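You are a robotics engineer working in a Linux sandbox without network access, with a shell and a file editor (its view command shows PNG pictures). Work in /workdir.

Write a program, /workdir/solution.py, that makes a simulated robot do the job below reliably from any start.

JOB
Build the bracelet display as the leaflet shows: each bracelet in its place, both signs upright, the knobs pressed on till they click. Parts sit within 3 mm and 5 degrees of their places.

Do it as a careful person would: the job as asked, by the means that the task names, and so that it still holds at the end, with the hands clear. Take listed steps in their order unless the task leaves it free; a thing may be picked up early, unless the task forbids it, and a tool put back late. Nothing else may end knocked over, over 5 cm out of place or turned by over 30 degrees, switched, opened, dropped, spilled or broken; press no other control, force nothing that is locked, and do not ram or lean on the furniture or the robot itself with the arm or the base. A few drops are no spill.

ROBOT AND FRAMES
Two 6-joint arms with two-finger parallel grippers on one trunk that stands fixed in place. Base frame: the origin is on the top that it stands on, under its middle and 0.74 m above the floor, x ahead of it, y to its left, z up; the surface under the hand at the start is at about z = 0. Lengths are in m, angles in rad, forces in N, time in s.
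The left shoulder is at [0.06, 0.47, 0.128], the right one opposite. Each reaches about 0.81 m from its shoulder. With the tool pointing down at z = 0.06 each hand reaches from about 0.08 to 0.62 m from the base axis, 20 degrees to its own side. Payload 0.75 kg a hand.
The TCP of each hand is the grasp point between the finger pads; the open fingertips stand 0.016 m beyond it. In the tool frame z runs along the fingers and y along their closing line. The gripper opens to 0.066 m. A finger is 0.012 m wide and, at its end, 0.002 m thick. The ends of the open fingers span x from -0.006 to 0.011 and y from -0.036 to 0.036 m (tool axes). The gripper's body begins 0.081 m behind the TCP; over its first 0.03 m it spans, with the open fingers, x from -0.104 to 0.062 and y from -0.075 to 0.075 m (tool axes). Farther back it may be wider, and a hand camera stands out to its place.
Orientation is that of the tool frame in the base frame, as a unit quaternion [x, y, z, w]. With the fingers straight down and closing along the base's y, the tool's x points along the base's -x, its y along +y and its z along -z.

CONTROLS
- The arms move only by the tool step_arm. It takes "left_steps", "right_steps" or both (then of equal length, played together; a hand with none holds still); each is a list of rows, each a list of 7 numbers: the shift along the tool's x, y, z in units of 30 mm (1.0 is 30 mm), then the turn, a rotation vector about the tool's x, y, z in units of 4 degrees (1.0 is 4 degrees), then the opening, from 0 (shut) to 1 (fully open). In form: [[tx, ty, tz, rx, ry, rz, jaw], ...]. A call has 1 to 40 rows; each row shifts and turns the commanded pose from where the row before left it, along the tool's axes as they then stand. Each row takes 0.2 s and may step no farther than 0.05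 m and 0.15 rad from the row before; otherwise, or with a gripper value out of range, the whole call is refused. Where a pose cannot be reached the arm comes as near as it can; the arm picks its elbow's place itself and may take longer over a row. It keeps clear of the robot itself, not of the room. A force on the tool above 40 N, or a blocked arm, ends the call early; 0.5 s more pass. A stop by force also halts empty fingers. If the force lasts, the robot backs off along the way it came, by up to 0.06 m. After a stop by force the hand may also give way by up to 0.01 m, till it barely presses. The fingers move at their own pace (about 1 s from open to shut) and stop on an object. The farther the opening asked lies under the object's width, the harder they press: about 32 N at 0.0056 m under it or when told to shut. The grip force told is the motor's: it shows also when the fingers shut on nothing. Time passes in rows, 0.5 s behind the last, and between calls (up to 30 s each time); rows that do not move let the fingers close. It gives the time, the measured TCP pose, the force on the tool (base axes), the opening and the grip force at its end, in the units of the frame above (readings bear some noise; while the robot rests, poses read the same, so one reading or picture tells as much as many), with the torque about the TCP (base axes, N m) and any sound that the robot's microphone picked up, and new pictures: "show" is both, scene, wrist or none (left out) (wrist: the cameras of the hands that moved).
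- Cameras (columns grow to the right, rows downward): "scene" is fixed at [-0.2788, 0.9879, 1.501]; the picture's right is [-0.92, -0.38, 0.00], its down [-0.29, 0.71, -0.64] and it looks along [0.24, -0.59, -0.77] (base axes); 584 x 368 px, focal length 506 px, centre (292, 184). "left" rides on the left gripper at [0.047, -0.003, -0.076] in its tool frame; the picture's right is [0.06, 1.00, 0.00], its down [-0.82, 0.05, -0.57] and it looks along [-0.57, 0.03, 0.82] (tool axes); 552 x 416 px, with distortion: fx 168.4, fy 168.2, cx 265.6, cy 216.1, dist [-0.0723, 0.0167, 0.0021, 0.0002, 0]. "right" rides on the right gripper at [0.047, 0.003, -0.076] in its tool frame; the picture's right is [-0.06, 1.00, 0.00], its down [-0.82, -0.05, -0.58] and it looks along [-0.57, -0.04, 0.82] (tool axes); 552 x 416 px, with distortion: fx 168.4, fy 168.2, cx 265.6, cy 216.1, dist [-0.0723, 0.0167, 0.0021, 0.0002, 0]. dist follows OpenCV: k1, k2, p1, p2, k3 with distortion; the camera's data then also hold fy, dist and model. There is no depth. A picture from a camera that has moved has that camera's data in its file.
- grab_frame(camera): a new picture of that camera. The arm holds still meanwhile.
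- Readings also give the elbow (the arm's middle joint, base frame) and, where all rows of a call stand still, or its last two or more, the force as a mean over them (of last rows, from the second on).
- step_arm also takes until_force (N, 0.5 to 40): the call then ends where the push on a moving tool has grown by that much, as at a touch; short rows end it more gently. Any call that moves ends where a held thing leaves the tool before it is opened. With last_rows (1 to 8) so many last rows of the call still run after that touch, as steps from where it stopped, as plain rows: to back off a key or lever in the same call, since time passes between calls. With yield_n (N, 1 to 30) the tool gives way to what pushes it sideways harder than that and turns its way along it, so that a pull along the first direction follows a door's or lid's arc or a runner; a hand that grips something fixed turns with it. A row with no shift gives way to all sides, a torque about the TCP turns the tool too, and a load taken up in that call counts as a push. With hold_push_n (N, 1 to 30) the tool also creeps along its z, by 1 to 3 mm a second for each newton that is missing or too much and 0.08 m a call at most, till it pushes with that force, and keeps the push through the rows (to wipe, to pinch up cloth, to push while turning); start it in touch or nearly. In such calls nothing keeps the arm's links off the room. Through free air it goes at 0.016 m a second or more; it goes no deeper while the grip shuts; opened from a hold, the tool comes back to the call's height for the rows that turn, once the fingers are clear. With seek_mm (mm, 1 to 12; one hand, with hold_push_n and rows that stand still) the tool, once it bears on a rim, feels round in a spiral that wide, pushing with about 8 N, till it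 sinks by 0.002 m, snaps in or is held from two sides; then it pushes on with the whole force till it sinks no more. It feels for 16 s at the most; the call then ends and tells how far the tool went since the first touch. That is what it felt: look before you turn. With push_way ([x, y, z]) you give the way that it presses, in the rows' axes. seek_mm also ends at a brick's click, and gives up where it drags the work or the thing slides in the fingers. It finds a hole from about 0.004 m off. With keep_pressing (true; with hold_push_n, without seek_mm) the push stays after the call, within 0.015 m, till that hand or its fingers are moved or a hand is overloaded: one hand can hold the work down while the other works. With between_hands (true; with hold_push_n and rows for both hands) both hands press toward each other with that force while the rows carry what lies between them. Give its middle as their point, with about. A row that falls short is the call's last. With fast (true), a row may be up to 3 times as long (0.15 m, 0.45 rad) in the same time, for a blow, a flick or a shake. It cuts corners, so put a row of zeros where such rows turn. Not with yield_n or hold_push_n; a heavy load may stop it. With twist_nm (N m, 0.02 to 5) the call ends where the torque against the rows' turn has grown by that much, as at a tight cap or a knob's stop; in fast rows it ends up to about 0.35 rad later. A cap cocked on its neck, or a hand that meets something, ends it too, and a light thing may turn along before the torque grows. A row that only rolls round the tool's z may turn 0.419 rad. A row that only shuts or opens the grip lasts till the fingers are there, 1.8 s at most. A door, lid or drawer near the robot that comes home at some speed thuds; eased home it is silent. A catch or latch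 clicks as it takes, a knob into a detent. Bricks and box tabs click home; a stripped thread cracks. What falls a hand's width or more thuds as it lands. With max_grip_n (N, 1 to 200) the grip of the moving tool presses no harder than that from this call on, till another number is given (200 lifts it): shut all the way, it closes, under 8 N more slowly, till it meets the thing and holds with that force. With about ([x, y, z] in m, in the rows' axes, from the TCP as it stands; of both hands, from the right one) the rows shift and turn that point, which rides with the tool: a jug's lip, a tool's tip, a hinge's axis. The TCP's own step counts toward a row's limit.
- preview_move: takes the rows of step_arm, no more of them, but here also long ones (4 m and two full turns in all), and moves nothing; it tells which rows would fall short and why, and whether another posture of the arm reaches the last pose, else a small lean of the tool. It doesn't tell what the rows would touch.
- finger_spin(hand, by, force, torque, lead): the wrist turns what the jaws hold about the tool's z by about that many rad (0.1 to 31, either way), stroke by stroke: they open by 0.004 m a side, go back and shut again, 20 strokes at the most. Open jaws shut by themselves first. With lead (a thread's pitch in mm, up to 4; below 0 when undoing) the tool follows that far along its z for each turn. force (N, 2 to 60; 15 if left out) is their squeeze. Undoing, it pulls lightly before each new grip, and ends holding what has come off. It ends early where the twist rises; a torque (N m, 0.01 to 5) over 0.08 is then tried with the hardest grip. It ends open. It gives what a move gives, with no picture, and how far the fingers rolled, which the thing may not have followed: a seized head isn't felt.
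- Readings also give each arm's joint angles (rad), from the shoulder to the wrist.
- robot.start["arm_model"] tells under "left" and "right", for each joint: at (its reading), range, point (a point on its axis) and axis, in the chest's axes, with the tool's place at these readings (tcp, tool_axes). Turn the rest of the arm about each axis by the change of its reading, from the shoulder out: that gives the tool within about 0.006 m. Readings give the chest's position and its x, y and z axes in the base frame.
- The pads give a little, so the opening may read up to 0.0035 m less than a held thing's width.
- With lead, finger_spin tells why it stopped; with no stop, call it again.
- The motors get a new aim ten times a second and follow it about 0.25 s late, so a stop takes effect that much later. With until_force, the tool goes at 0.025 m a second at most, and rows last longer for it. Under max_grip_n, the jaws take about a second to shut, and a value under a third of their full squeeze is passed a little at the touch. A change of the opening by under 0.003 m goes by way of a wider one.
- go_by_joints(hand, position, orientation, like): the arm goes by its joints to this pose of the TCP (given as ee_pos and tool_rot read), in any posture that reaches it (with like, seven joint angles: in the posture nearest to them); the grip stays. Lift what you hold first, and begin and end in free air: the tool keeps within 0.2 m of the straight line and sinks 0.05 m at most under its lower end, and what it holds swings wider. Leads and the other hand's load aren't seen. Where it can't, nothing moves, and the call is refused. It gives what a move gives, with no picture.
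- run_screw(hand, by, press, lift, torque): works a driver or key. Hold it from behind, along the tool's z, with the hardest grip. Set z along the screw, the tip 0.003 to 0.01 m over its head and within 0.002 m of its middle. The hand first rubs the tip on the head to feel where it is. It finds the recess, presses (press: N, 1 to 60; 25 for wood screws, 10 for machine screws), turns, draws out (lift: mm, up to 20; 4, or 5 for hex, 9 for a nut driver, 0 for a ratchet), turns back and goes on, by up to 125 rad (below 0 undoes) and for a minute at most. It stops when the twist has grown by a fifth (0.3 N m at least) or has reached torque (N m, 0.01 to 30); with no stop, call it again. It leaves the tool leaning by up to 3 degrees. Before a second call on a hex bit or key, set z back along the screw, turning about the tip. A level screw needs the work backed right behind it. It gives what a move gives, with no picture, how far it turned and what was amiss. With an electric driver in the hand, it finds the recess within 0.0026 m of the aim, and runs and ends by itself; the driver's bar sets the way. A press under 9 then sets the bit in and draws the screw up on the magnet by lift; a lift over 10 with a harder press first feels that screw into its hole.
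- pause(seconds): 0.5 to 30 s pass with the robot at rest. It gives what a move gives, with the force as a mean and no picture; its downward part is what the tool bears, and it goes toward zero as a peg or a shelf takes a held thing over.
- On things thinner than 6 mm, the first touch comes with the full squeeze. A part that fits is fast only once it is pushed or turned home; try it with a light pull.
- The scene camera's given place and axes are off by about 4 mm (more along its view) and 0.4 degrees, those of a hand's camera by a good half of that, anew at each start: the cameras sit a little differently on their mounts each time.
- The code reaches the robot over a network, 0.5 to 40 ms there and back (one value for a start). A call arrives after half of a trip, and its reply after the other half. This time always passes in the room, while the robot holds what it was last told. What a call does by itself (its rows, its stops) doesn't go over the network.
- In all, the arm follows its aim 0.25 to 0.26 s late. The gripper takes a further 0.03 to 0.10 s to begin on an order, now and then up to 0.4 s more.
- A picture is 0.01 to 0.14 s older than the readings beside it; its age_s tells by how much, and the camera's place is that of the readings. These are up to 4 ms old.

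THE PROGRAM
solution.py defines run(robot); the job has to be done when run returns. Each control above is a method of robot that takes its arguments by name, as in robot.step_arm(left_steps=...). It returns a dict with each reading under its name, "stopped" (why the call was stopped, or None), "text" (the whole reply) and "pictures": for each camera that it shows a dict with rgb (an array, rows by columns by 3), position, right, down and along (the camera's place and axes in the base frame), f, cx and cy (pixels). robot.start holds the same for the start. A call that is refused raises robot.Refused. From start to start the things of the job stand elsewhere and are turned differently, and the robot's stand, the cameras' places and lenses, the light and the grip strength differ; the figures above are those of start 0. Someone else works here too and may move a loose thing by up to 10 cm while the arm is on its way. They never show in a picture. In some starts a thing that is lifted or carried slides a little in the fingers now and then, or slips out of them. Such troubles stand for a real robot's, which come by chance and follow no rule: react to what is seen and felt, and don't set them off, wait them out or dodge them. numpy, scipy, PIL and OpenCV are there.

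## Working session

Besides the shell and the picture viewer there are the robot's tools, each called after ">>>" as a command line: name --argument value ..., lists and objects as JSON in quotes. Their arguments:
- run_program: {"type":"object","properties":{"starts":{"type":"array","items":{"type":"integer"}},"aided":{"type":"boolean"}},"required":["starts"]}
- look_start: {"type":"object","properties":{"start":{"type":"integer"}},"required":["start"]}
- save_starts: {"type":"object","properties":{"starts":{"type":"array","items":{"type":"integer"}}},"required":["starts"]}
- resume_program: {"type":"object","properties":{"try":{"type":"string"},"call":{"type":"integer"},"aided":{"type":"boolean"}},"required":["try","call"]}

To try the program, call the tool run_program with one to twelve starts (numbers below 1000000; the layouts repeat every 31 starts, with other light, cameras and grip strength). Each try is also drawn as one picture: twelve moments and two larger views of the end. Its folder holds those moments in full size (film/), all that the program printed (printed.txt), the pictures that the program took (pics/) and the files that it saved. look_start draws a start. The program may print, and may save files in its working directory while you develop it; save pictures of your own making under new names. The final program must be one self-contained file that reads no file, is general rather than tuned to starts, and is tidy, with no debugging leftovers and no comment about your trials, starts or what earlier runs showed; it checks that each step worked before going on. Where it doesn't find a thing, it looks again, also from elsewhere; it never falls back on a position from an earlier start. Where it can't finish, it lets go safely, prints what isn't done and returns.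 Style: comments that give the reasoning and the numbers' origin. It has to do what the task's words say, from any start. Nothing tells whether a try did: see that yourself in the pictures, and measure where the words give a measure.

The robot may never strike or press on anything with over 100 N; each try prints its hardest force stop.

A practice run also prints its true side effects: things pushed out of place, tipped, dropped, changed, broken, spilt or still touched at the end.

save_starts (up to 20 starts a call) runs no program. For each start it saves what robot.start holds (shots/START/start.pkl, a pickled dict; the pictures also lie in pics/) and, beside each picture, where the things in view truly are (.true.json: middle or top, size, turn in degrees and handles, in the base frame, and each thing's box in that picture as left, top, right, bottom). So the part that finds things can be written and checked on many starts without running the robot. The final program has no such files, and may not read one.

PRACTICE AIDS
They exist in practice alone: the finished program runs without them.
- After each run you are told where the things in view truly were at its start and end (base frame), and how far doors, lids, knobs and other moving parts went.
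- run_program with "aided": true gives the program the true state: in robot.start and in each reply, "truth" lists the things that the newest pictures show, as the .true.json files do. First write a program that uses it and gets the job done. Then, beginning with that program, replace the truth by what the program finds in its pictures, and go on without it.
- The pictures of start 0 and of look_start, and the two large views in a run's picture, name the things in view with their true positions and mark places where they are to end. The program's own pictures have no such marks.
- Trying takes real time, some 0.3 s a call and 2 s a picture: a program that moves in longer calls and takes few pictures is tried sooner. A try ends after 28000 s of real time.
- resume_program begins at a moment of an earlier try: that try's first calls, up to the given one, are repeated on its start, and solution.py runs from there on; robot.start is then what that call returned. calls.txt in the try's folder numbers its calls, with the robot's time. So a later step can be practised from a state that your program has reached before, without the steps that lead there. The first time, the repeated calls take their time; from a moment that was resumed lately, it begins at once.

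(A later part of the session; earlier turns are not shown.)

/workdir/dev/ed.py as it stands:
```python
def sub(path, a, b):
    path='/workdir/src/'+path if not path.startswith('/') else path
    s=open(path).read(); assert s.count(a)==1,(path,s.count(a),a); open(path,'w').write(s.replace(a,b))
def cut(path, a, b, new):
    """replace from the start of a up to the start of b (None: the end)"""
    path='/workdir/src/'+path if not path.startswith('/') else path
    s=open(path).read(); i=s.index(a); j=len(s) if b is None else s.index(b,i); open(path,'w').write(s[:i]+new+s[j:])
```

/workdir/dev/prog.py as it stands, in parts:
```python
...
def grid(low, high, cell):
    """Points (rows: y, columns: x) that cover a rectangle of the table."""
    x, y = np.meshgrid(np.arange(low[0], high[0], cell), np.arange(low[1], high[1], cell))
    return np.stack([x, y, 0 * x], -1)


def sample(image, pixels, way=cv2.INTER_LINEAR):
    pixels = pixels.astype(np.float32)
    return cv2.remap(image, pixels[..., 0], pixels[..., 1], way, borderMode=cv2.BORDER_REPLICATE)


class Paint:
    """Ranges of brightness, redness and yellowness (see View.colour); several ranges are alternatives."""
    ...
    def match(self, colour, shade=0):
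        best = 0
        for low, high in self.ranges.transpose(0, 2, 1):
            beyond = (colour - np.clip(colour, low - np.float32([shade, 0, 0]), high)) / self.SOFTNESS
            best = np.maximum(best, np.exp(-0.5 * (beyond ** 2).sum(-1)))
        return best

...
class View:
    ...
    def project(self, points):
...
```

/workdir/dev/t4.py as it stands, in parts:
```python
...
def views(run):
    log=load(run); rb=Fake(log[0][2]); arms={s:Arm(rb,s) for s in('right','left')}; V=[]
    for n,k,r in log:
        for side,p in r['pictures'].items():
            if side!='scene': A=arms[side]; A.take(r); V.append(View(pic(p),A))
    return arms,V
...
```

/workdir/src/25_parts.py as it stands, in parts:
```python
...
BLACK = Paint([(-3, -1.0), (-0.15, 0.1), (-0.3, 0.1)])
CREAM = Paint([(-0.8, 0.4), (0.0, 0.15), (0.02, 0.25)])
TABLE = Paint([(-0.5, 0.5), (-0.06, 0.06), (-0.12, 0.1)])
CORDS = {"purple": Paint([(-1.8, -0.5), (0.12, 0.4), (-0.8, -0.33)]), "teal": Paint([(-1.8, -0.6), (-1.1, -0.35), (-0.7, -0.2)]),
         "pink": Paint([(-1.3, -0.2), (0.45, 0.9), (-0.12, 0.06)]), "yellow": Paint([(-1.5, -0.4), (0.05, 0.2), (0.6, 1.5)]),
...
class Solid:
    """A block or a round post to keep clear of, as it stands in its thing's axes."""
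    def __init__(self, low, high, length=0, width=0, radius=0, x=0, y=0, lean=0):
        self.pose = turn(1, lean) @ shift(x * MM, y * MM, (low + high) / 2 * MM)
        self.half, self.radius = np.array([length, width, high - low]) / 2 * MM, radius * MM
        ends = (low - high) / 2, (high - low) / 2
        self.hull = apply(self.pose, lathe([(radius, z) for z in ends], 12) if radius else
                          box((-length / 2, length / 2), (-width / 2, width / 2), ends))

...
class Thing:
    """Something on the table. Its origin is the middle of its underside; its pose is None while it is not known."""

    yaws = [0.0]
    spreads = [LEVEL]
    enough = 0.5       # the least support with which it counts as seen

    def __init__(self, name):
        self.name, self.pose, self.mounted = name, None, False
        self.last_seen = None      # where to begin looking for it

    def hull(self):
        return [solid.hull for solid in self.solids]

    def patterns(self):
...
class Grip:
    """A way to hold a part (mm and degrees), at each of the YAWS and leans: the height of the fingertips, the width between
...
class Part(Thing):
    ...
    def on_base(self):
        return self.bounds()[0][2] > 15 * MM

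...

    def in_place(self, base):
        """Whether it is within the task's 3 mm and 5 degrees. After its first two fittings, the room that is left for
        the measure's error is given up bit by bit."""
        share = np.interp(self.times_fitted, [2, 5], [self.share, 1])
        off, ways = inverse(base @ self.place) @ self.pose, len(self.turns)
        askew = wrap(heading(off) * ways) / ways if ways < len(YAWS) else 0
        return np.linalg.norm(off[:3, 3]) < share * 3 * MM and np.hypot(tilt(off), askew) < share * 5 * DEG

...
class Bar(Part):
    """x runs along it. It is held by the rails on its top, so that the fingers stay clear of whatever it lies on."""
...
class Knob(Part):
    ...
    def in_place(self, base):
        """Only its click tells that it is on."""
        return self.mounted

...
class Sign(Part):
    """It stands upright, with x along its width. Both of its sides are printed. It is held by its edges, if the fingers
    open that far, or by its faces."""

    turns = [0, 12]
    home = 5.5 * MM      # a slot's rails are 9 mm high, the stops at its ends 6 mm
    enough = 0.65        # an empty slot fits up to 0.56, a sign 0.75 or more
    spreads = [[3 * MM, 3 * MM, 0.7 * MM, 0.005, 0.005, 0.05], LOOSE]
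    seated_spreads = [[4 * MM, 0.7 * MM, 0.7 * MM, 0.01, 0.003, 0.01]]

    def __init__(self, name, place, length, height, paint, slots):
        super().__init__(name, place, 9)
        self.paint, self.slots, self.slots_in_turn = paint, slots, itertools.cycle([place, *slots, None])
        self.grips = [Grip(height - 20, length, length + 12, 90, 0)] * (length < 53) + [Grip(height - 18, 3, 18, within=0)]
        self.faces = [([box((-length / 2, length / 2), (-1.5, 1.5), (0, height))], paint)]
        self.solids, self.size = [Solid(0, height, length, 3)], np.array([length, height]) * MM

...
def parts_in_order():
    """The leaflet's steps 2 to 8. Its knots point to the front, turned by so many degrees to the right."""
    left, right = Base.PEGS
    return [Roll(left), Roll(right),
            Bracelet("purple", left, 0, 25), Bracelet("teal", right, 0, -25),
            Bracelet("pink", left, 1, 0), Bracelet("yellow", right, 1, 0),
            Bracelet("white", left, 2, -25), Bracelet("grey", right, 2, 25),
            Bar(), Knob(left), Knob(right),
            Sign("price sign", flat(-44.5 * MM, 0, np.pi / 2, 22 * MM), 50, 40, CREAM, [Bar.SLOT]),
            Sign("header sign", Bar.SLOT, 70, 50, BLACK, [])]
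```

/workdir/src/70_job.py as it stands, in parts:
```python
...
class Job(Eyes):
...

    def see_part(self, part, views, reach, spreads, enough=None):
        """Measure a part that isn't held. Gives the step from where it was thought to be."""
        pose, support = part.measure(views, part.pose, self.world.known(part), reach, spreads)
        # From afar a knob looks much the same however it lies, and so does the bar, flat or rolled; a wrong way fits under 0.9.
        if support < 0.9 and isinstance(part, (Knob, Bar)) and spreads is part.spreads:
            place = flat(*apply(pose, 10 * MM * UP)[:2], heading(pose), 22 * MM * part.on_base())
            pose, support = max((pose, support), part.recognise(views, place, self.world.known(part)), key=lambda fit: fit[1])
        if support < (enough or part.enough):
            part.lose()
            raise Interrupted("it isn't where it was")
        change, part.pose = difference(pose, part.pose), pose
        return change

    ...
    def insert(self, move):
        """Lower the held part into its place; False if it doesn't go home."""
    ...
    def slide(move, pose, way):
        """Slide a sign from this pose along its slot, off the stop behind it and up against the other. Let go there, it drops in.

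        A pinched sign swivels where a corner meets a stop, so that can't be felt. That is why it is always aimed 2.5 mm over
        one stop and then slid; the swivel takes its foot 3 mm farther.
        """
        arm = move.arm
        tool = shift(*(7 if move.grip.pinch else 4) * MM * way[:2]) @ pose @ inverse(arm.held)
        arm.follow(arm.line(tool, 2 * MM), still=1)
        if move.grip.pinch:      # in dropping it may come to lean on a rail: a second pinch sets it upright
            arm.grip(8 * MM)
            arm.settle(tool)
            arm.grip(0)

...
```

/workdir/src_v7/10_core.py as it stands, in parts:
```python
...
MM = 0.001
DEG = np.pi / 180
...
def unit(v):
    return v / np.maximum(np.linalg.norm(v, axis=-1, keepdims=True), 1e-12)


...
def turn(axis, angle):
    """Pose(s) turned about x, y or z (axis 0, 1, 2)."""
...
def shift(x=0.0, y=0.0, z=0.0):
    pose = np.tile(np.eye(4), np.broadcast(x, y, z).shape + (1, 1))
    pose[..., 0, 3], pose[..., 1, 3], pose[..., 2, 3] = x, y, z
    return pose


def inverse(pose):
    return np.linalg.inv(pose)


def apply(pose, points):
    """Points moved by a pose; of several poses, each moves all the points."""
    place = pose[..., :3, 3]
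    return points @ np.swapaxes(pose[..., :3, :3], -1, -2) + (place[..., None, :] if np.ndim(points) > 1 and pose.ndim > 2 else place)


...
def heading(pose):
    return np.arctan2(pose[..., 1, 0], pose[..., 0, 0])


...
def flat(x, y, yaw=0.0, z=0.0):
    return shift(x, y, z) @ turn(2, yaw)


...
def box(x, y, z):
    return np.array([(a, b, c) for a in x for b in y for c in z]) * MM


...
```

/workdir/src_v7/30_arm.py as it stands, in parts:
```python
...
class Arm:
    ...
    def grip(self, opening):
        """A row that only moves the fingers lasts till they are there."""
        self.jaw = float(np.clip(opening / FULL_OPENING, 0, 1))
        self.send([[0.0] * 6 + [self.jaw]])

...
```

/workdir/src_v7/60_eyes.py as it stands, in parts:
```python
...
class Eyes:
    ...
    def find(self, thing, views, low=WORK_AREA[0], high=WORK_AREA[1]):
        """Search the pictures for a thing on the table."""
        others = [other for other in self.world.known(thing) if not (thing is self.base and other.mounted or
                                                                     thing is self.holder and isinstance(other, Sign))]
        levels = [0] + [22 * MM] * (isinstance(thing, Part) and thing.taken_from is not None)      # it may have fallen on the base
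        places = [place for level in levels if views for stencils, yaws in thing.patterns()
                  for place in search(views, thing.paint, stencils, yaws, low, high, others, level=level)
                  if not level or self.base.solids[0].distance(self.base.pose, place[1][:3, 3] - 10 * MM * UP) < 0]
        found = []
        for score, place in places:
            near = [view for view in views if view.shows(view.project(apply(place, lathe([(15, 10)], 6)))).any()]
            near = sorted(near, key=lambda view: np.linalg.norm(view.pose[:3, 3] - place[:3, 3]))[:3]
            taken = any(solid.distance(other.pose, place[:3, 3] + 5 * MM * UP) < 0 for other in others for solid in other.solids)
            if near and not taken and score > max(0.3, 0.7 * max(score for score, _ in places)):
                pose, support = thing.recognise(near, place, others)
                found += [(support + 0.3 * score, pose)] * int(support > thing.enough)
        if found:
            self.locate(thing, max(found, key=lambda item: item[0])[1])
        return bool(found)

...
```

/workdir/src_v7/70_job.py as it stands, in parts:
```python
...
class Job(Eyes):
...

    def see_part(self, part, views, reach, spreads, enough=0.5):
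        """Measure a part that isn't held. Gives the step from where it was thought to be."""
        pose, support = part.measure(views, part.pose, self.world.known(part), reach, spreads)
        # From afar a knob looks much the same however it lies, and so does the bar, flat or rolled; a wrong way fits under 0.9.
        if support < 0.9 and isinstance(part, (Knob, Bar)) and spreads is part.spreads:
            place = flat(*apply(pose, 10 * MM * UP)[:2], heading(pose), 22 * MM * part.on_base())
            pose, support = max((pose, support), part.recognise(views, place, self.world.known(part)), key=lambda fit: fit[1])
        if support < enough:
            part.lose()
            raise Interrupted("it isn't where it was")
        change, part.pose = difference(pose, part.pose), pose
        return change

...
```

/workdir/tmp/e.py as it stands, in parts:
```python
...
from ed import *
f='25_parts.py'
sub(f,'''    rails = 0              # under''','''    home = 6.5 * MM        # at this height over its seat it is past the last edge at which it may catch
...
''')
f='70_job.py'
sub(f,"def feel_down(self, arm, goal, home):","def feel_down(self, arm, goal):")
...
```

```bash
cd /workdir && cat dev/main.py; cat src/22_ringfit.py
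```

```text
# dev harness: logging by wrapping, checkpoints, truth comparison, overlays
RESUME = None
STOP = 99
SKIP = ()
_st = {'k': 0, 'n0': 0}
_print = print
def print(*a): say('!!', *a)
def _v(x): return '[' + ' '.join('%.1f' % v for v in np.ravel(x)) + ']'
def _d(d): return _v(d[:3] * 1e3) + _v(d[3:] / DEG)
def _overlay(what, thing, pose, views):
    k = _st['k'] = _st['k'] + 1; ims = []
    for view in views:
        im = cv2.resize(view.rgb[..., ::-1].copy(), None, fx=2, fy=2, interpolation=cv2.INTER_CUBIC)
        for pieces, _ in thing.faces:
            for p in view.outline(pieces, pose, view.hidden)[1]: cv2.circle(im, tuple(np.rint((p * 2 + .5) * 16).astype(int)), 12, (0, 255, 0), -1, cv2.LINE_AA, 4)
        ims.append(im)
    cv2.imwrite('o%03d_%s_%s.jpg' % (k, what, thing.name.split()[0]), np.hstack(ims), [1, 85])
    job = _st['job']
    _st['rb'].note('dev', what=what, thing=thing.name, pose=pose, k=k, n=len(views), side=view.arm.side, offsets=view.arm.offsets, mount=view.arm.mount,
                   things=[(t.pose, t.mounted) for t in job.world.things], held=view.arm.held)
    return k
def _truth(thing, pose):
    t = _st['rb'].truth; b = [x for x in t if x['name'] == 'display base']
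    if b: _st['b'] = b[0]
    ts = [x for x in t if x['name'] == thing.name]
    if not ts or 'b' not in _st: return ''
    b = _st['b']; M = _st['job'].base.pose @ inverse(flat(b['centre'][0], b['centre'][1], (b['yaw'] + 90) * DEG))
    h = np.vstack(thing.hull()); c = apply(pose, (h.min(0) + h.max(0)) / 2)
    x = min(ts, key=lambda x: np.linalg.norm(apply(M, np.array(x['centre'])) - c))
    yaw = wrap(heading(M) + x['yaw'] * DEG - heading(pose))
    return ' T%s' % _v((apply(M, np.array(x['centre'])) - c) * 1e3) + ('' if isinstance(thing, (Roll, Knob)) else 'y%.0f' % ((yaw if isinstance(thing, Bracelet) else wrap(2 * yaw) / 2) / DEG)) + ('t%d' % x['tilt'] if x['tilt'] else '')
def _wrap(cls, name):
    def deco(f):
        old = getattr(cls, name) if cls else globals()[name]
        new = lambda *a, **k: f(old, *a, **k)
        setattr(cls, name, new) if cls else globals().__setitem__(name, new)
    return deco
def _measure(old, self, views, pose, others, reach, spreads=None):
    p, s = old(self, views, pose, others, reach, spreads)
    if isinstance(self, Underside): self = _st["job"].parts[9]
    if spreads and not isinstance(self, Base):
        what = 'base' if isinstance(self, Base) else 'last' if spreads == [SNUG] else 'look'
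        k = _overlay(what, self, p, views)
        say(' %s#%d %.2f' % (what, k, s), _d(difference(p, pose)) + (_truth(self, p) if what == 'look' else ''))
    return p, s
_wrap(Thing, 'measure')(_measure); _wrap(Bracelet, 'measure')(_measure)
@_wrap(Job, 'see_base')
def _(old, job, views):
    b = job.base.pose; F = globals()['Fit']; fits = []
    globals()['Fit'] = lambda *a, **k: fits.append(F(*a, **k)) or fits[-1]
    try: r = old(job, views)
    finally: globals()['Fit'] = F
    k = _overlay('base', job.base, job.base.pose, views); d = difference(job.base.pose, flat(*b[:2, 3], heading(b)))
    say(' base#%d' % k, '/'.join('%.2f' % f.support for f in fits), _v(d[:3] * 1e3)); return r
def _held(old, self, view, held, others, lifted):
    _st['s'] = None; F = globals()['Fit']; fits = []
    globals()['Fit'] = lambda *a, **k: fits.append(F(*a, **k)) or fits[-1]
    try: p = old(self, view, held, others, lifted)
    finally: globals()['Fit'] = F
    k = _overlay('held', self, view.tool @ p, [view]); s = fits[0].support if fits else _st['s']
    near = np.linalg.norm((view.tool @ p - _st['job'].base.pose)[:2, 3]) < .09
    say(' held#%d' % k, '%.2f' % s if s else '', '' if lifted else 'w%.1f' % (view.opening * 1e3), _d(difference(p, held)) + (_truth(self, view.tool @ p) if near else '')); return p
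for _c in (Part, Bracelet, Knob): _wrap(_c, 'measure_held')(_held)
del _c
@_wrap(Braid, 'follow')
def _(old, *a):
    r = old(*a); _st['s'] = r[1]; return r
@_wrap(Arm, 'settle')
def _(old, *a, **k):
    e = old(*a, **k)
    if np.hypot(*e[:2]) > .7e-3 or abs(e[2]) > 1.5e-3: say(' settle', _v(e * 1e3))
    return e
@_wrap(Job, 'feel_down')
def _(old, job, arm, goal):
    hs = []; f = arm.follow
    def g(path, **k):
        f(path, **k); hs.append(('o' if len(path) > 1 else '') + '%.0f' % (job.height(arm, goal) * 1e3))
    arm.follow = g
    try: return old(job, arm, goal)
    finally: del arm.follow; say(' feel', *hs)
@_wrap(Job, 'release')
def _(old, job, move, goal):
    arm = move.arm; say(' release', _v((arm.tool() @ arm.held - goal)[:3, 3] * 1e3), *arm.heard); arm.heard.clear(); return old(job, move, goal)
@_wrap(None, 'plan')
def _(old, world, part, base):
    m = old(world, part, base)
    say('%s c%d %s g%d y%.0f l%.0f $%.1f %s' % (part.name.split()[0], _st['rb'].n + _st['n0'], m.arm.side[0], (part.grips + [m.grip]).index(m.grip), YAWS[m.index[0]] / DEG, m.grip.leans[m.index[1]], m.cost, '' if m.final else 'relay%s t%.0f' % (_v(m.goal[:2, 3] * 1e3), tilt(m.goal) / DEG))); return m
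@_wrap(Job, 'find')
def _(old, job, thing, *a, **k):
    r = old(job, thing, *a, **k)
    if _st.get('begun') or not r: say('!! find', thing.name, r and _v(thing.pose[:3, 3] * 1e3) + _truth(thing, thing.pose))
    return r
@_wrap(Job, 'begin')
def _(old, job):
    if not RESUME:
        _st['job'] = job; old(job)
        say('begin', [job.calibration.pictures(a) for a in job.arms], len(job.calibration.places))
    else:
        u = _pickle.Unpickler(open('%s/ck%02d.pkl' % RESUME[:2], 'rb')); u.persistent_load = lambda k: globals()[k]
        job.__dict__.update(u.load().__dict__); job.robot = rb = _st['rb']; _st['job'] = job; _st['n0'] = RESUME[2]; job.share_out = lambda: 0
        for a in job.arms: a.robot = rb; a.take(rb.start)
        for p, q in zip(job.parts, parts_in_order()):
            if not p.mounted: p.__dict__.update({k: v for k, v in q.__dict__.items() if k != 'pose'})
    _st['begun'] = True
_plain_mount = Job.mount
@_wrap(Job, 'mount')
def _(old, job, part):
    n = job.parts.index(part)
    if n >= STOP or n in SKIP or part.mounted: return
    checkpoint(job, _st['rb'], n); old(job, part)
DROP = ()
@_wrap(Job, 'deliver')
def _(old, job, move):
    arm, part = move.arm, move.arm.part; n = job.parts.index(part)
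    if n in DROP and not getattr(part, 'dropped', 0):      # fault injection
        part.dropped = 1; rng = np.random.default_rng(int(abs(job.base.pose[0, 3]) * 1e6) + n)
        a, b = arm.tool(), shift(z=part.depth + 20 * MM) @ job.base.pose @ move.goal @ inverse(arm.held)
        for _ in range(30):
            f = rng.uniform(0, .8); at = nudged(a, difference(b, a) * f); yaw = rng.uniform(0, 6.3)
            at = nudged(at, np.r_[0, 0, .01, .7 * np.cos(yaw), .7 * np.sin(yaw), 0]); at[2, 3] = max(a[2, 3], min(at[2, 3], .13))
            if job.world.cost(arm, at[None], arm.opening, [part])[0] < 1:
                job.travel(arm, at); arm.grip(66 * MM); arm.grip(66 * MM); arm.grip(0); say('!! DROP', part.name, '%.1f' % f, _v(at[:3, 3] * 1e3)); raise Interrupted('injected drop')
    return old(job, move)
FOOL = {}
@_wrap(Job, 'examine')
def _(old, job, part, move):
    how = part.times_fitted and FOOL.pop(job.parts.index(part), None)
    if how: say('!! FOOL', how)
    if how == 'lose': part.lose(); raise Interrupted('injected loss')
    if how == 'base': job.locate(job.base, shift(-.03, .04) @ job.base.pose); part.pose = job.base.pose @ part.place
    return old(job, part, move)
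ERR = {}
@_wrap(Job, 'insert')
def _(old, job, move):
    e = _st.pop('err', 0); g = move.goal; move.goal = g @ shift(e * MM)
    try: return old(job, move)
    finally: move.goal = g
@_wrap(Sign, 'slant')
def _(old, *a):
    s = old(*a); _st['slant'] = s
    if a[2][2, 3] > .015: say(' slant %.1f of %.1f' % (s / DEG, -np.arcsin(a[2][2, 0]) / DEG))
    return s
@_wrap(Job, 'mount')
def _(old, job, part):
    old(job, part); n = job.parts.index(part)
    for e in ERR.get(n, []) if part.mounted else []:
        say('!! ERR', e); part.mounted = False; move = plan(job.world, part, job.base.pose)
        try:
            job.clear_way(move.arm); move.arm.grip(move.grip.opening); job.take(part, move); _st['err'] = e; job.carry(part, move)
            part.times_fitted = 1; job.examine(part, move)
        except Interrupted as t: print(t); job.recover(move)
        if not part.mounted: job.__class__.mount.plain(job, part)
    if n > 10 and n not in SKIP: say('!! RESULT', verdict(_st['rb'].truth).split(' pric')[-1])
Job.mount.plain = _plain_mount
def checkpoint(job, rb, n):
    keep = job.robot; job.robot = None; so = job.__dict__.pop('share_out', 0)
    for a in job.arms: a.robot = None; a.reply = None
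    ev = job.calibration.evidence; job.calibration.evidence = []
    with open('ck%02d.pkl' % n, 'wb') as f:
        p = _pickle.Pickler(f); names = {id(v): k for k, v in globals().items() if isinstance(v, type) and v.__module__ == __name__}
        p.persistent_id = lambda o: names.get(id(o)); p.dump(job)
    job.robot = keep; job.calibration.evidence = ev
    for a in job.arms: a.robot = keep
    say('CHECKPOINT', n, 'call', rb.n + _st['n0'], 't', rb.t, 'cpu %.0f' % _time.process_time())
@_wrap(None, 'run')
def _(old, robot):
    rb = _st['rb'] = Logged(robot)
    try: old(rb)
    finally:
        _st['t'] = rb.t; r = rb.grab_frame(camera='scene'); say('END t', _st.get('t'), 'cpu %.0f' % _time.process_time())

        say('VERDICT', verdict(rb.truth))
def verdict(t):
    b = [x for x in t if x['name'] == 'display base']
    if not b: return 'no truth'
    B = flat(b[0]['centre'][0], b[0]['centre'][1], (b[0]['yaw'] + 90) * DEG); out = []
    for p in parts_in_order():
        G = B @ p.place; ts = [x for x in t if x['name'] == p.name]
        if not ts: out.append(p.name[:4] + '?'); continue
        x = min(ts, key=lambda x: np.linalg.norm(x['centre'][:2] - G[:2, 3]))
        c = np.array(x['centre']); yaw = x['yaw'] * DEG
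        if isinstance(p, Bracelet): c[:2] -= 0.003 * np.array([np.cos(yaw), np.sin(yaw)])
        dy = wrap((yaw - heading(G)) * len(p.turns)) / len(p.turns) / DEG * (len(p.turns) < 24)
        out.append('%s %.1f/%.0f/%.0f/%d' % (p.name[:4], np.linalg.norm(c[:2] - G[:2, 3]) * 1e3, (x['foot_top_z'][0] - G[2, 3]) * 1e3, dy, x['tilt']))
    return ' '.join(out)


# The mean outline of a braid (mm); it is as if it began a little under the table.
RING = hoop([(23, 2.6), (23, 12.6), (25, 16.6), (28.6, 16.6), (30.7, 12.6), (30.7, 2.6), (28.6, -1.4), (25, -1.4)])
KNOT_ANGLES = np.arange(0, 360, 1.0) * DEG


def fit_ring(views, pose, paint, others, reach):
    """Centre a bracelet in the plane of this pose and turn its x to the knot, if that shows. Gives the pose, and how clear it is.

    A braid has no clean outline, and the white and grey ones differ from the table mostly by their texture. So the look
    of ring and background is learnt on the spot, and the silhouette is moved to where the pixels look most like ring.
    On the display, its roll and each bracelet under it are backgrounds of their own.
    """
    cell = 0.6 * MM
    half = int((0.046 + reach) / cell)
    plane = grid([-half, -half], [half + 1, half + 1], 1) * cell + 9 * MM * UP
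    radius = np.hypot(plane[..., 0], plane[..., 1])
    stack = [other for other in others if np.linalg.norm((other.pose - pose)[:2, 3]) < 20 * MM]

    def blur(image, size):
        return cv2.GaussianBlur(image, (0, 0), size * MM / cell)

    hidden = [view.covered(others) for view in views]
    for reach in (reach, reach / 2, 2 * MM):
        steps = int(reach / cell)
        places, knots, clearness = 0, 0, []
        for view, covered in zip(views, hidden):
            pixels = view.project(apply(pose, plane))
            shown = view.shows(pixels, covered, pose[2, 3] + 18 * MM)
            colour = blur(view.colour(sample(view.rgb, pixels)), 0.4)
            texture = np.log(blur(np.abs(blur(colour[..., 0], 0.3) - blur(colour[..., 0], 1.45)), 1.3) + 0.008)
            looks = np.dstack([colour, texture])
            ring = sample(view.mask(RING, pose).astype(np.float32), pixels)
            near = blur(ring, 1.5)
            inside, outside = shown & (near > 0.7), shown & (near < 0.1) & (radius < 0.048)
            foreign = [shown & (other.paint.match(colour) > 0.2) if isinstance(other, Bracelet) else
                       (sample(view.mask(other.hull(), other.pose), pixels) > 0) & (near < 0.3) & (radius < 0.03) for other in stack]
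            rest = ~np.any(foreign + [~shown], 0)
            inside &= rest & (paint.rough | (paint.match(colour) > 0.3))
            backgrounds = [likelihood(looks, among) for among in foreign + [outside & rest] if among.sum() > 100]
            if min(inside.sum(), (outside & rest).sum()) < 300:
                continue
            odds = blur(likelihood(looks, inside) - np.max(backgrounds, 0), 0.5)
            evidence = np.float32(np.tanh(odds / 2) * shown)
            places = places + cv2.matchTemplate(evidence, ring[steps:-steps, steps:-steps], cv2.TM_CCORR)
            beyond = evidence * (near < 0.3)
            knots = knots + cv2.filter2D(beyond, -1, np.float32(radius < 5.5 * MM)[half - 10:half + 11, half - 10:half + 11])
            clearness.append((evidence[inside].mean() - evidence[outside].mean()) / 2)
        if not clearness:
            return pose, 0.0
        places = cv2.resize(places, None, fx=3, fy=3, interpolation=cv2.INTER_CUBIC)
        row, column = (np.array(np.unravel_index(places.argmax(), places.shape)) - 1) / 3 - steps
        pose = pose @ shift(column * cell, row * cell)
    circle = [half + column, half + row] + 33 * MM / cell * np.c_[np.cos(KNOT_ANGLES), np.sin(KNOT_ANGLES)]
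    knots = sample(knots, circle[None])[0] * (cell / MM) ** 2 / len(clearness)
    angle = KNOT_ANGLES[knots.argmax()]
    lead = knots.max() - knots[np.abs(wrap(KNOT_ANGLES - angle)) > 20 * DEG].max()      # mm² more than anywhere else
    weights = np.maximum(knots - knots.max() + 15, 0) * (np.abs(wrap(KNOT_ANGLES - angle)) < 12 * DEG)
    angle += weights @ wrap(KNOT_ANGLES - angle) / weights.sum()
    return pose @ turn(2, angle * (lead > 12)), np.mean(clearness)


def likelihood(looks, among):
    """Log density of each pixel's looks under a heavy-tailed bell that is fitted to the chosen pixels."""
    chosen = looks[among]
    spread = np.cov(chosen.T) + np.diag([0.05, 0.006, 0.008, 0.1]) ** 2
    gaps = looks - chosen.mean(0)
    return -0.5 * np.log(np.linalg.det(spread)) - 6 * np.log1p(((gaps @ np.linalg.inv(spread)) * gaps).sum(-1) / 8)


class Braid:
    """The pattern of a bracelet in the fingers. Its outline can't tell a slide towards the camera from one across; this can."""

    def __init__(self, view, held, others):
        around, section = (a.ravel() for a in np.meshgrid(np.arange(0, 360, 2.5) * DEG, np.arange(-45, 226, 18) * DEG))
        outwards = np.c_[np.cos(around), np.sin(around), 0 * around]
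        across, up = np.cos(section)[:, None], np.sin(section)[:, None] * UP
        self.points = (outwards * (27 + 3.5 * across) + 7.6 * UP + 8 * up) * MM      # on the ellipse that fills RING's section
        eye = apply(inverse(view.tool @ held), view.pose[:3, 3])
        self.facing = (unit(2 * outwards * across + up) * unit(eye - self.points)).sum(1) > 0.5
        self.first, self.held, self.shown = view, held, self.in_sight(view, held, others)

    def in_sight(self, view, held, others):
        points = apply(view.tool @ held, self.points)
        return self.facing & view.shows(view.project(points), view.covered(others), points[:, 2])

    def follow(self, view, others):
        """The pose, slid and swivelled between the pads, in which the pattern shows best; and its correlation."""
        held, points = self.held, self.points[self.shown & self.in_sight(view, self.held, others)]
        if len(points) < 50:
            return held, 0.0

        def read(view, helds):
            """The fine light and shade at the points, for each pose in the tool's axes."""
            bright = view.colour(view.rgb)[..., 0]
            fine = cv2.GaussianBlur(bright, (0, 0), 0.8) - cv2.GaussianBlur(bright, (0, 0), 3)
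            values = sample(fine, view.project(apply(view.tool @ helds, points)))
            return unit(values - values.mean(1, keepdims=True))

        pattern = read(self.first, held[None])[0]
        for step, count in ((1.5, 8), (0.5, 3)):      # mm
            x, z = (a.ravel() * step for a in np.meshgrid(*[np.arange(-count, count + 1)] * 2))
            best = []
            for swivel in np.arange(-2, 3) * 3 * step:
                helds = shift(x * MM, 0, z * MM) @ shift(*TIP) @ turn(1, swivel * DEG) @ shift(*-TIP) @ held
                scores = read(view, helds) @ pattern - 0.002 * (np.hypot(x, z) + abs(swivel))
                best.append((scores.max(), helds[scores.argmax()]))
            score, held = max(best, key=lambda item: item[0])
        return held, score
```

```bash
cd /workdir && cp -r src src_v8 && python3 - <<'E'
import sys; sys.path.insert(0,'dev')
from ed import *
sub('25_parts.py','''    enough = 0.5       # the least support with which it counts as seen
''','')
sub('25_parts.py','''    enough = 0.65        # an empty slot fits up to 0.56, a sign 0.75 or more
''','')
sub('25_parts.py','''CORDS = {''','''RED_INK, GOLD_INK = Paint([(-1.6, -0.3), (0.4, 2), (-0.2, 1)]), Paint([(-1.6, 0), (0, 0.4), (0.5, 2.5)])
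CORDS = {''')
cut('25_parts.py','''    def __init__(self, name, place, length, height, paint, slots):''','''    def in_place(self, base):
        """Level in its slot''','''    def __init__(self, name, place, length, height, paint, ink, slots):
        super().__init__(name, place, 9)
        self.paint, self.ink, self.slots, self.slots_in_turn = paint, ink, slots, itertools.cycle([*slots, place, None])
        self.grips = [Grip(height - 20, length, length + 12, 90, 0)] * (length < 53) + [Grip(height - 18, 3, 18, within=0)]
        self.faces = [([box((-length / 2, length / 2), (-1.5, 1.5), (0, height))], paint)]
        self.solids, self.size = [Solid(0, height, length, 3)], np.array([length, height]) * MM

    def face(self, pose, angle=0):
        """Rows of points on the part of its face that a slot's rails leave in sight, turned by the angle."""
        rows = grid(7 * MM - self.size / 2, self.size / 2 - 7 * MM, 0.5 * MM)[..., [0, 2, 1]]
        return apply(pose @ shift(z=self.size[1] / 2 + 3 * MM) @ turn(1, angle), rows)

    def slant(self, view, pose):
        """The angle by which its printed lines are turned in its face: along that, light and dark are least mixed."""
        angles = np.arange(-9, 9.1, 0.5) * DEG
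        lines = np.array([sample(view.rgb, view.project(self.face(pose, angle))).mean((1, 2)) for angle in angles])
        return angles[(np.diff(lines) ** 2).sum(1).argmax()]

    def likeness(self, view, pose):
        """How much it looks like this sign there, 0 to 1. Of a sign's face 60 % or more is ground, and 3 % or more coloured ink."""
        colour = view.colour(sample(view.rgb, view.project(self.face(pose))))
        return min(self.paint.match(colour).mean() / 0.9, self.ink.match(colour).mean() / 0.03, 1)

    def measure(self, views, pose, others, reach, spreads=None):
        """In a slot it stands upright, or leans on a rail by 4 to 7 degrees. And it is level, or has one corner on a stop and is
        off that way by up to 12 mm. Its outline may be faint, and an empty slot has edges too; so its print has the last word."""
        if abs(unit(apply(inverse(pose), views[0].pose[:3, 3]))[1]) < 0.3:      # only its top is in sight
            return super().measure(views, pose, others, reach, spreads)
        slant, half = self.slant(views[0], pose) - np.arcsin(pose[2, 0]), self.size[0] / 2
        level, offs = flat(*pose[:2, 3], heading(pose), pose[2, 3] - abs(pose[2, 0]) * half), [0]
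        if abs(slant) * half > 1.65 * MM:      # on a stop, its middle is 3 mm higher
            level = level @ shift(z=max(abs(slant) * half, 3 * MM)) @ turn(1, np.sign(slant) * max(abs(slant), 3 * MM / half))
            offs = np.sign(slant) * np.array([0, -4, -8]) * MM
        seated = spreads is self.seated_spreads
        fits = [Thing.measure(self, views, level @ shift(off) @ turn(0, lean * DEG), others, reach, spreads) + (lean,)
                for off in offs for lean in ([0, 6, -6] if seated else [0])]
        pose, support, _ = max(fits, key=lambda fit: fit[1] - 0.007 * abs(fit[2]))
        return pose, min(self.likeness(views[0], pose), 1 if self.on_base() else support)

''')
sub('25_parts.py','50, 40, CREAM, [Bar.SLOT])','50, 40, CREAM, RED_INK, [Bar.SLOT])')
sub('25_parts.py','70, 50, BLACK, [])','70, 50, BLACK, GOLD_INK, [])')
sub('60_eyes.py','int(support > thing.enough)','int(support > 0.5)')
sub('70_job.py','def see_part(self, part, views, reach, spreads, enough=None):','def see_part(self, part, views, reach, spreads, enough=0.5):')
sub('70_job.py','if support < (enough or part.enough):','if support < enough:')
sub('70_job.py','tool = shift(*(7 if move.grip.pinch else 4) * MM * way[:2]) @ pose','tool = shift(*7 * MM * way[:2]) @ pose')
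E
grep -n "enough" src/*.py | head; diff <(cat src_v7/*.py) <(cat src/*.py) | grep -n enough; sed -n 1,143p src/10_core.py | grep -n "^def " ; cat src/30_arm.py
```

```text
src/20_pictures.py:263:                if kernel.any():      # what is out of sight counts for nothing, but two thirds in sight are enough
src/25_parts.py:47:        """Balls (x, y, z, radius) that fill it, well enough."""
src/50_world.py:162:    """A part that has fallen over is stood up on the table, a quarter turn at a time. If no hand can come at it low enough
src/60_eyes.py:31:        """Every other arm goes aside, and is high enough there to be clear of all that stands on the table."""
src/70_job.py:26:        """Look round for the base, which isn't where it was; from high enough to be clear of the display, wherever that is."""
src/70_job.py:33:    def see_part(self, part, views, reach, spreads, enough=0.5):
src/70_job.py:40:        if support < enough:
4:<     enough = 0.5       # the least support with which it counts as seen
100:<                 found += [(support + 0.3 * score, pose)] * int(support > thing.enough)
29:def unit(v):
33:def wrap(angle):
37:def turn(axis, angle):
49:def shift(x=0.0, y=0.0, z=0.0):
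55:def inverse(pose):
59:def apply(pose, points):
65:def nudged(pose, step):
72:def difference(a, b):
78:def heading(pose):
82:def tilt(pose):
86:def flat(x, y, yaw=0.0, z=0.0):
90:def hand_pose(position, yaw=0.0, lean=0.0, roll=0.0):
97:def box(x, y, z):
101:def lathe(profile, sides=32):
107:def hoop(profile, count=20):
113:def rounded_box(x, y, z, radius):
137:def fingers(opening):
141:def moved(pose, balls):


# ------------------------------------------------------------------ an arm

class Interrupted(Exception):
    """A step can't go on as it was planned."""


class Arm:
    """Kinematics and motion. Joint angles are as the motors read them; poses are the true ones."""

    JOINTS = [0, 1, 3, 4, 5, 6]      # the third of the seven listed joints does not move
    COUNT = 0.0015                   # rad: one step of an encoder
    GIVE = np.array([4, 3.5, 3.5, 14, 14, 14]) / 1000      # rad per N m, from how far the joints sag under the arm's weight

    def __init__(self, robot, side):
        self.robot, self.side = robot, side
        start = robot.start
        model = start["arm_model"][side]
        points = np.array(model["point"])
        self.shoulder = points[1] + start["chest position"]
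        upper = points[3] - points[1]
        self.upper, self.fore = np.linalg.norm(upper), np.linalg.norm(points[5] - points[3])
        self.hand = np.linalg.norm(model["tcp"] - points[5])
        self.sign = np.where([1, 0, 0, 1, 0, 1], np.sign(model["axis"][0][2]), 1.0)      # the left arm is mirrored
        waist = self.sign[0] * model["at"][0]
        self.crook = np.arctan2(upper[:2] @ [np.cos(waist), np.sin(waist)], upper[2]) - model["at"][1]
        self.limits = np.array(model["range"])[self.JOINTS]
        self.offsets = np.zeros(6)      # true angles less read ones; calibration finds them
        self.heard = []
        self.take(start)
        # The task's figures for the camera's mount; calibration refines it.
        self.given_mount = shift(47 * MM, 2.9 * MM * self.sign[0], -75.4 * MM)
        self.given_mount[:3, :3] = Rotation.from_matrix(np.array(
            [[-0.06, -0.817, -0.5736], [0.9982, -0.049, -0.0348], [0, -0.5746, 0.8184]])
            * np.outer([1, self.sign[0], 1], [self.sign[0], 1, 1])).as_matrix()
        self.mount = self.given_mount
        self.aim = self.command = self.joints
        self.command_known = False
        self.way = np.ones(6)           # which way each joint was last driven; 0: it is to stay where it is
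        self.learnt = np.zeros((2, 6))  # what the lag has beyond the usual, for each way
        self.jaw, self.parked = 1.0, False
        self.part = self.held = None    # what is in the fingers, and its pose in the tool's axes

    def take(self, reply):
        self.reply = reply
        joints = np.array(reply[self.side + "_joint angles"])[self.JOINTS]
        # The tool's pose is told more finely than the angles (0.1 mm against 1.5 mrad), so it is used to refine them.
        pose = shift(*reply[self.side + "_ee_pos"])
        pose[:3, :3] = Rotation.from_quat(reply[self.side + "_tool_rot"]).as_matrix()
        gaps = difference(self.forward(joints + 1e-6 * np.eye(7, 6, -1)), pose) / np.repeat([0.1 * MM, 0.7e-3], 3)
        slopes = (gaps[1:] - gaps[0]) / 1e-6
        self.joints = joints - np.linalg.solve(slopes @ slopes.T + np.eye(6) / 1.5e-3 ** 2, slopes @ gaps[0])
        self.opening = reply[self.side + "_grip_width"]
        self.heard += [reply["heard"]] if "heard" in reply else []

    def forward(self, angles):
        q = np.moveaxis(angles * self.sign, -1, 0)
        return (shift(*self.shoulder) @ turn(2, q[0]) @ turn(1, q[1] + self.crook) @ shift(z=self.upper)
                @ turn(1, q[2] - self.crook) @ shift(z=self.fore)
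                @ turn(2, q[3]) @ turn(1, q[4]) @ turn(2, q[5]) @ shift(z=self.hand))

    def tool(self, joints=None):
        return self.forward((self.joints if joints is None else joints) + self.offsets)

    def balls(self, joints, opening, load=None):
        """Balls round the hand with its load (given in tool axes), and round the forearm and the upper arm."""
        finger = FINGER_BALLS + [0, opening / 2, 0, 0]
        tool = self.tool(joints)
        hand = moved(tool, np.vstack([finger, finger * [1, -1, 1, 1], PALM_BALLS] + ([] if load is None else [load])))
        upper_arm = shift(*self.shoulder) @ turn(2, self.sign[0] * joints[..., 0]) @ turn(1, joints[..., 1] + self.crook)
        elbow, wrist = apply(upper_arm, self.upper * UP), apply(tool, -self.hand * UP)
        links = [np.insert(a + share * (b - a), 3, 0.04, -1)      # in the pictures the links are under 8 cm thick
                 for a, b in ((wrist, elbow), (elbow, self.shoulder)) for share in (0.2, 0.4, 0.6, 0.8, 1)]
        return hand, np.stack(links[:5], -2), np.stack(links[5:], -2)

    def solve(self, pose):
        """Joints (elbow up) for the pose(s), and the room left to the nearest limit in rad; below 0: out of reach."""
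        wrist = pose[..., :3, 3] - self.hand * pose[..., :3, 2] - self.shoulder
        waist, radius = np.arctan2(wrist[..., 1], wrist[..., 0]), np.hypot(wrist[..., 0], wrist[..., 1])
        cosine = ((wrist ** 2).sum(-1) - self.upper ** 2 - self.fore ** 2) / (2 * self.upper * self.fore)
        bend = np.arccos(np.clip(cosine, -1, 1))
        rise = np.arctan2(radius, wrist[..., 2]) - np.arctan2(self.fore * np.sin(bend), self.upper + self.fore * np.cos(bend))
        rest = turn(1, -rise - bend) @ turn(2, -waist) @ pose
        joints = self.sign * np.stack([waist, rise - self.crook, bend + self.crook, np.arctan2(rest[..., 1, 2], rest[..., 0, 2]),
                                       np.arccos(np.clip(rest[..., 2, 2], -1, 1)), np.arctan2(rest[..., 2, 1], -rest[..., 2, 0])], -1)
        joints = joints - self.offsets
        room = np.minimum(joints - self.limits[:, 0], self.limits[:, 1] - joints).min(-1) - 0.06      # 0.06: the largest lag
        # A nearly straight elbow or wrist turns small moves into wide swings.
        room = np.minimum(room, np.minimum((np.where(cosine < 1, bend, 1 - cosine) - 0.4) / 3, joints[..., 4] - 0.3))
        return joints, np.minimum(room, 1.9 - np.abs(joints[..., 3]))

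    def raised(self, joints, height, inwards=0.0):
        """The posture with the tool that much higher; drawn in towards the shoulder as far as is asked, or needed."""
        tool = self.tool(joints)
        for back in np.arange(inwards, 0.2, 0.02):
            found, room = self.solve(shift(*(height * UP - back * unit(tool[:3, 3] - self.shoulder) * [1, 1, 0])) @ tool)
            if room > -0.05 and np.abs(found - joints).max() < 1.5:
                return found
        return joints

    def lag(self, joints, way):
        """How far a command has to lead the joints that are driven this way: sag and friction, as measured in free air."""
        radius = self.upper * np.sin(joints[1] + self.crook) + self.fore * np.sin(joints[1] + joints[2])
        sag = np.array([0, -49 * radius, -5, 0, 0, 0])
        friction = np.array([3, 11 + 17 * radius, 9, 3, 3, 3.5])
        return (sag + way * friction) / 1000 + (self.learnt * [1 + way, 1 - way]).sum(0) / 2

    def rows_to(self, command):
        """The rows that take the commanded pose to these joint angles."""
        for count in itertools.count(int(np.abs(command - self.command).sum() / 0.3) + 1):
            poses = self.forward(np.linspace(self.command, command, count + 1))
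            steps = inverse(poses[:-1]) @ poses[1:]
            shifts, turns = steps[:, :3, 3], Rotation.from_matrix(steps[:, :3, :3]).as_rotvec()
            if np.linalg.norm(shifts, axis=1).max() < 0.045 and np.linalg.norm(turns, axis=1).max() < 0.14:      # a row's limits
                break
        rows = np.c_[shifts / 0.03, turns / (4 * DEG), np.full(count, self.jaw)].tolist()
        self.command = command
        return rows

    def send(self, rows, **options):
        for first in range(0, len(rows), 40):
            try:
                self.take(self.robot.step_arm(**{self.side + "_steps": rows[first:first + 40]}, **options))
                trouble = self.reply["stopped"] or ("short" in self.reply["text"] and "a pose was not reached")
            except self.robot.Refused as refusal:
                trouble = str(refusal)
            if trouble:
                self.lose_command()
                raise Interrupted(trouble)

    def lose_command(self):
        """The robot has moved the commanded pose by itself: guess it, until anchor() sets it anew."""
        self.command = self.joints + (self.lag(self.joints, self.way) + self.lag(self.joints, -self.way)) / 2
        self.command_known = False

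    def anchor(self):
        """Rows are relative; go_by_joints is absolute, so it makes the commanded pose known. Free air only."""
        if not self.command_known:
            pose = self.forward(self.command)
            with contextlib.suppress(self.robot.Refused):      # then the guess has to do until the next time
                self.take(self.robot.go_by_joints(hand=self.side, position=pose[:3, 3].tolist(),
                                                  orientation=Rotation.from_matrix(pose[:3, :3]).as_quat().tolist(),
                                                  like=np.insert(self.command, 2, 0).tolist()))
                self.command_known = not self.reply["stopped"]

    def follow(self, path, still=0, **options):
        """Drive through these joint angles, each joint led by its lag."""
        rows, last, self.aim = [], self.joints, path[-1]
        for joints in path:
            moving = np.abs(joints - last) > self.COUNT
            self.way = np.where(moving, np.sign(joints - last), self.way)
            last = np.where(moving, joints, last)
            rows += self.rows_to(joints + self.lag(joints, self.way))
        self.send(rows + [[0.0] * 6 + [self.jaw]] * still, **options)

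    def line(self, pose, step=0.02, start=None):
        """Joints along the straight line to the pose."""
        start = self.tool() if start is None else start
        way = difference(pose, start)
        count = int(max(np.linalg.norm(way[:3]) / step, np.linalg.norm(way[3:]) / 0.12)) + 1
        joints, room = self.solve(np.array([nudged(start, way * k / count) for k in range(1, count + 1)]))
        if room.min() < -0.05 or np.abs(np.diff(joints, axis=0)).max(initial=0) > 1:
            raise Interrupted("a pose is out of reach")
        return joints

    def rise(self, height):
        """Straight up, as far as the arm reaches."""
        for step in np.diff(np.linspace(0, height, int(height / 0.04) + 2)):
            self.follow(np.linspace(self.joints, self.raised(self.joints, step), 4)[1:])

    def settle(self, pose, point=TIP):
        """Come to rest with this point of the tool within 0.5 mm of its place, and 1.5 mm of its height; gives the error left.

        What is left in free air is lag that wasn't allowed for, and is learnt; not so if the tool stays too high: that is a touch.
        """
        before, held_up = self.learnt.copy(), 0
        for _ in range(12):
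            self.learnt = np.clip(self.learnt + 0.5 * np.array([self.way > 0, self.way < 0]) * (self.aim - self.joints), -0.015, 0.015)
            error = apply(self.tool(), point) - apply(pose, point)
            held_up = held_up + 1 if error[2] > 1.5 * MM else 0
            off = np.hypot(*error[:2]) if abs(error[2]) < 1.5 * MM else np.inf
            if held_up == 5:
                self.learnt = before
            if held_up == 5 or off < 0.5 * MM:
                break
            aim = self.solve(pose)[0]
            if off < 3 * MM:      # the large joints stick, and then jump by 2 mm: they are relieved, and the wrist does the rest
                levers = (apply(self.tool(self.joints + 1e-6 * np.eye(6)[3:5]), point) - apply(self.tool(), point))[:, :2] / 1e-6
                aim[:5] = self.joints[:5] - np.r_[0, 0, 0, np.linalg.solve(levers.T, error[:2])]
                self.way = self.way * (np.abs(aim - self.joints) > self.COUNT)
            self.follow([aim])
        return error

    def press(self, pose, force):
        """Press straight down from this pose. A command that just lay lower would push outwards too, as the joints give unequally."""
        joints = self.solve(pose)[0]
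        levers = (self.tool(joints) - self.tool(joints + 1e-6 * np.eye(6)))[:, 2, 3] / 1e-6
        self.way = np.where(np.abs(levers) > 0.02, np.sign(levers), self.way)
        self.send(self.rows_to(joints + self.lag(joints, self.way) + self.GIVE * levers * force))

    def grip(self, opening):
        """A row that only moves the fingers lasts till they are there."""
        self.jaw = float(np.clip(opening / FULL_OPENING, 0, 1))
        self.send([[0.0] * 6 + [self.jaw]])

    def look(self):
        return View(self.robot.grab_frame(camera=self.side)["pictures"][self.side], self)
```

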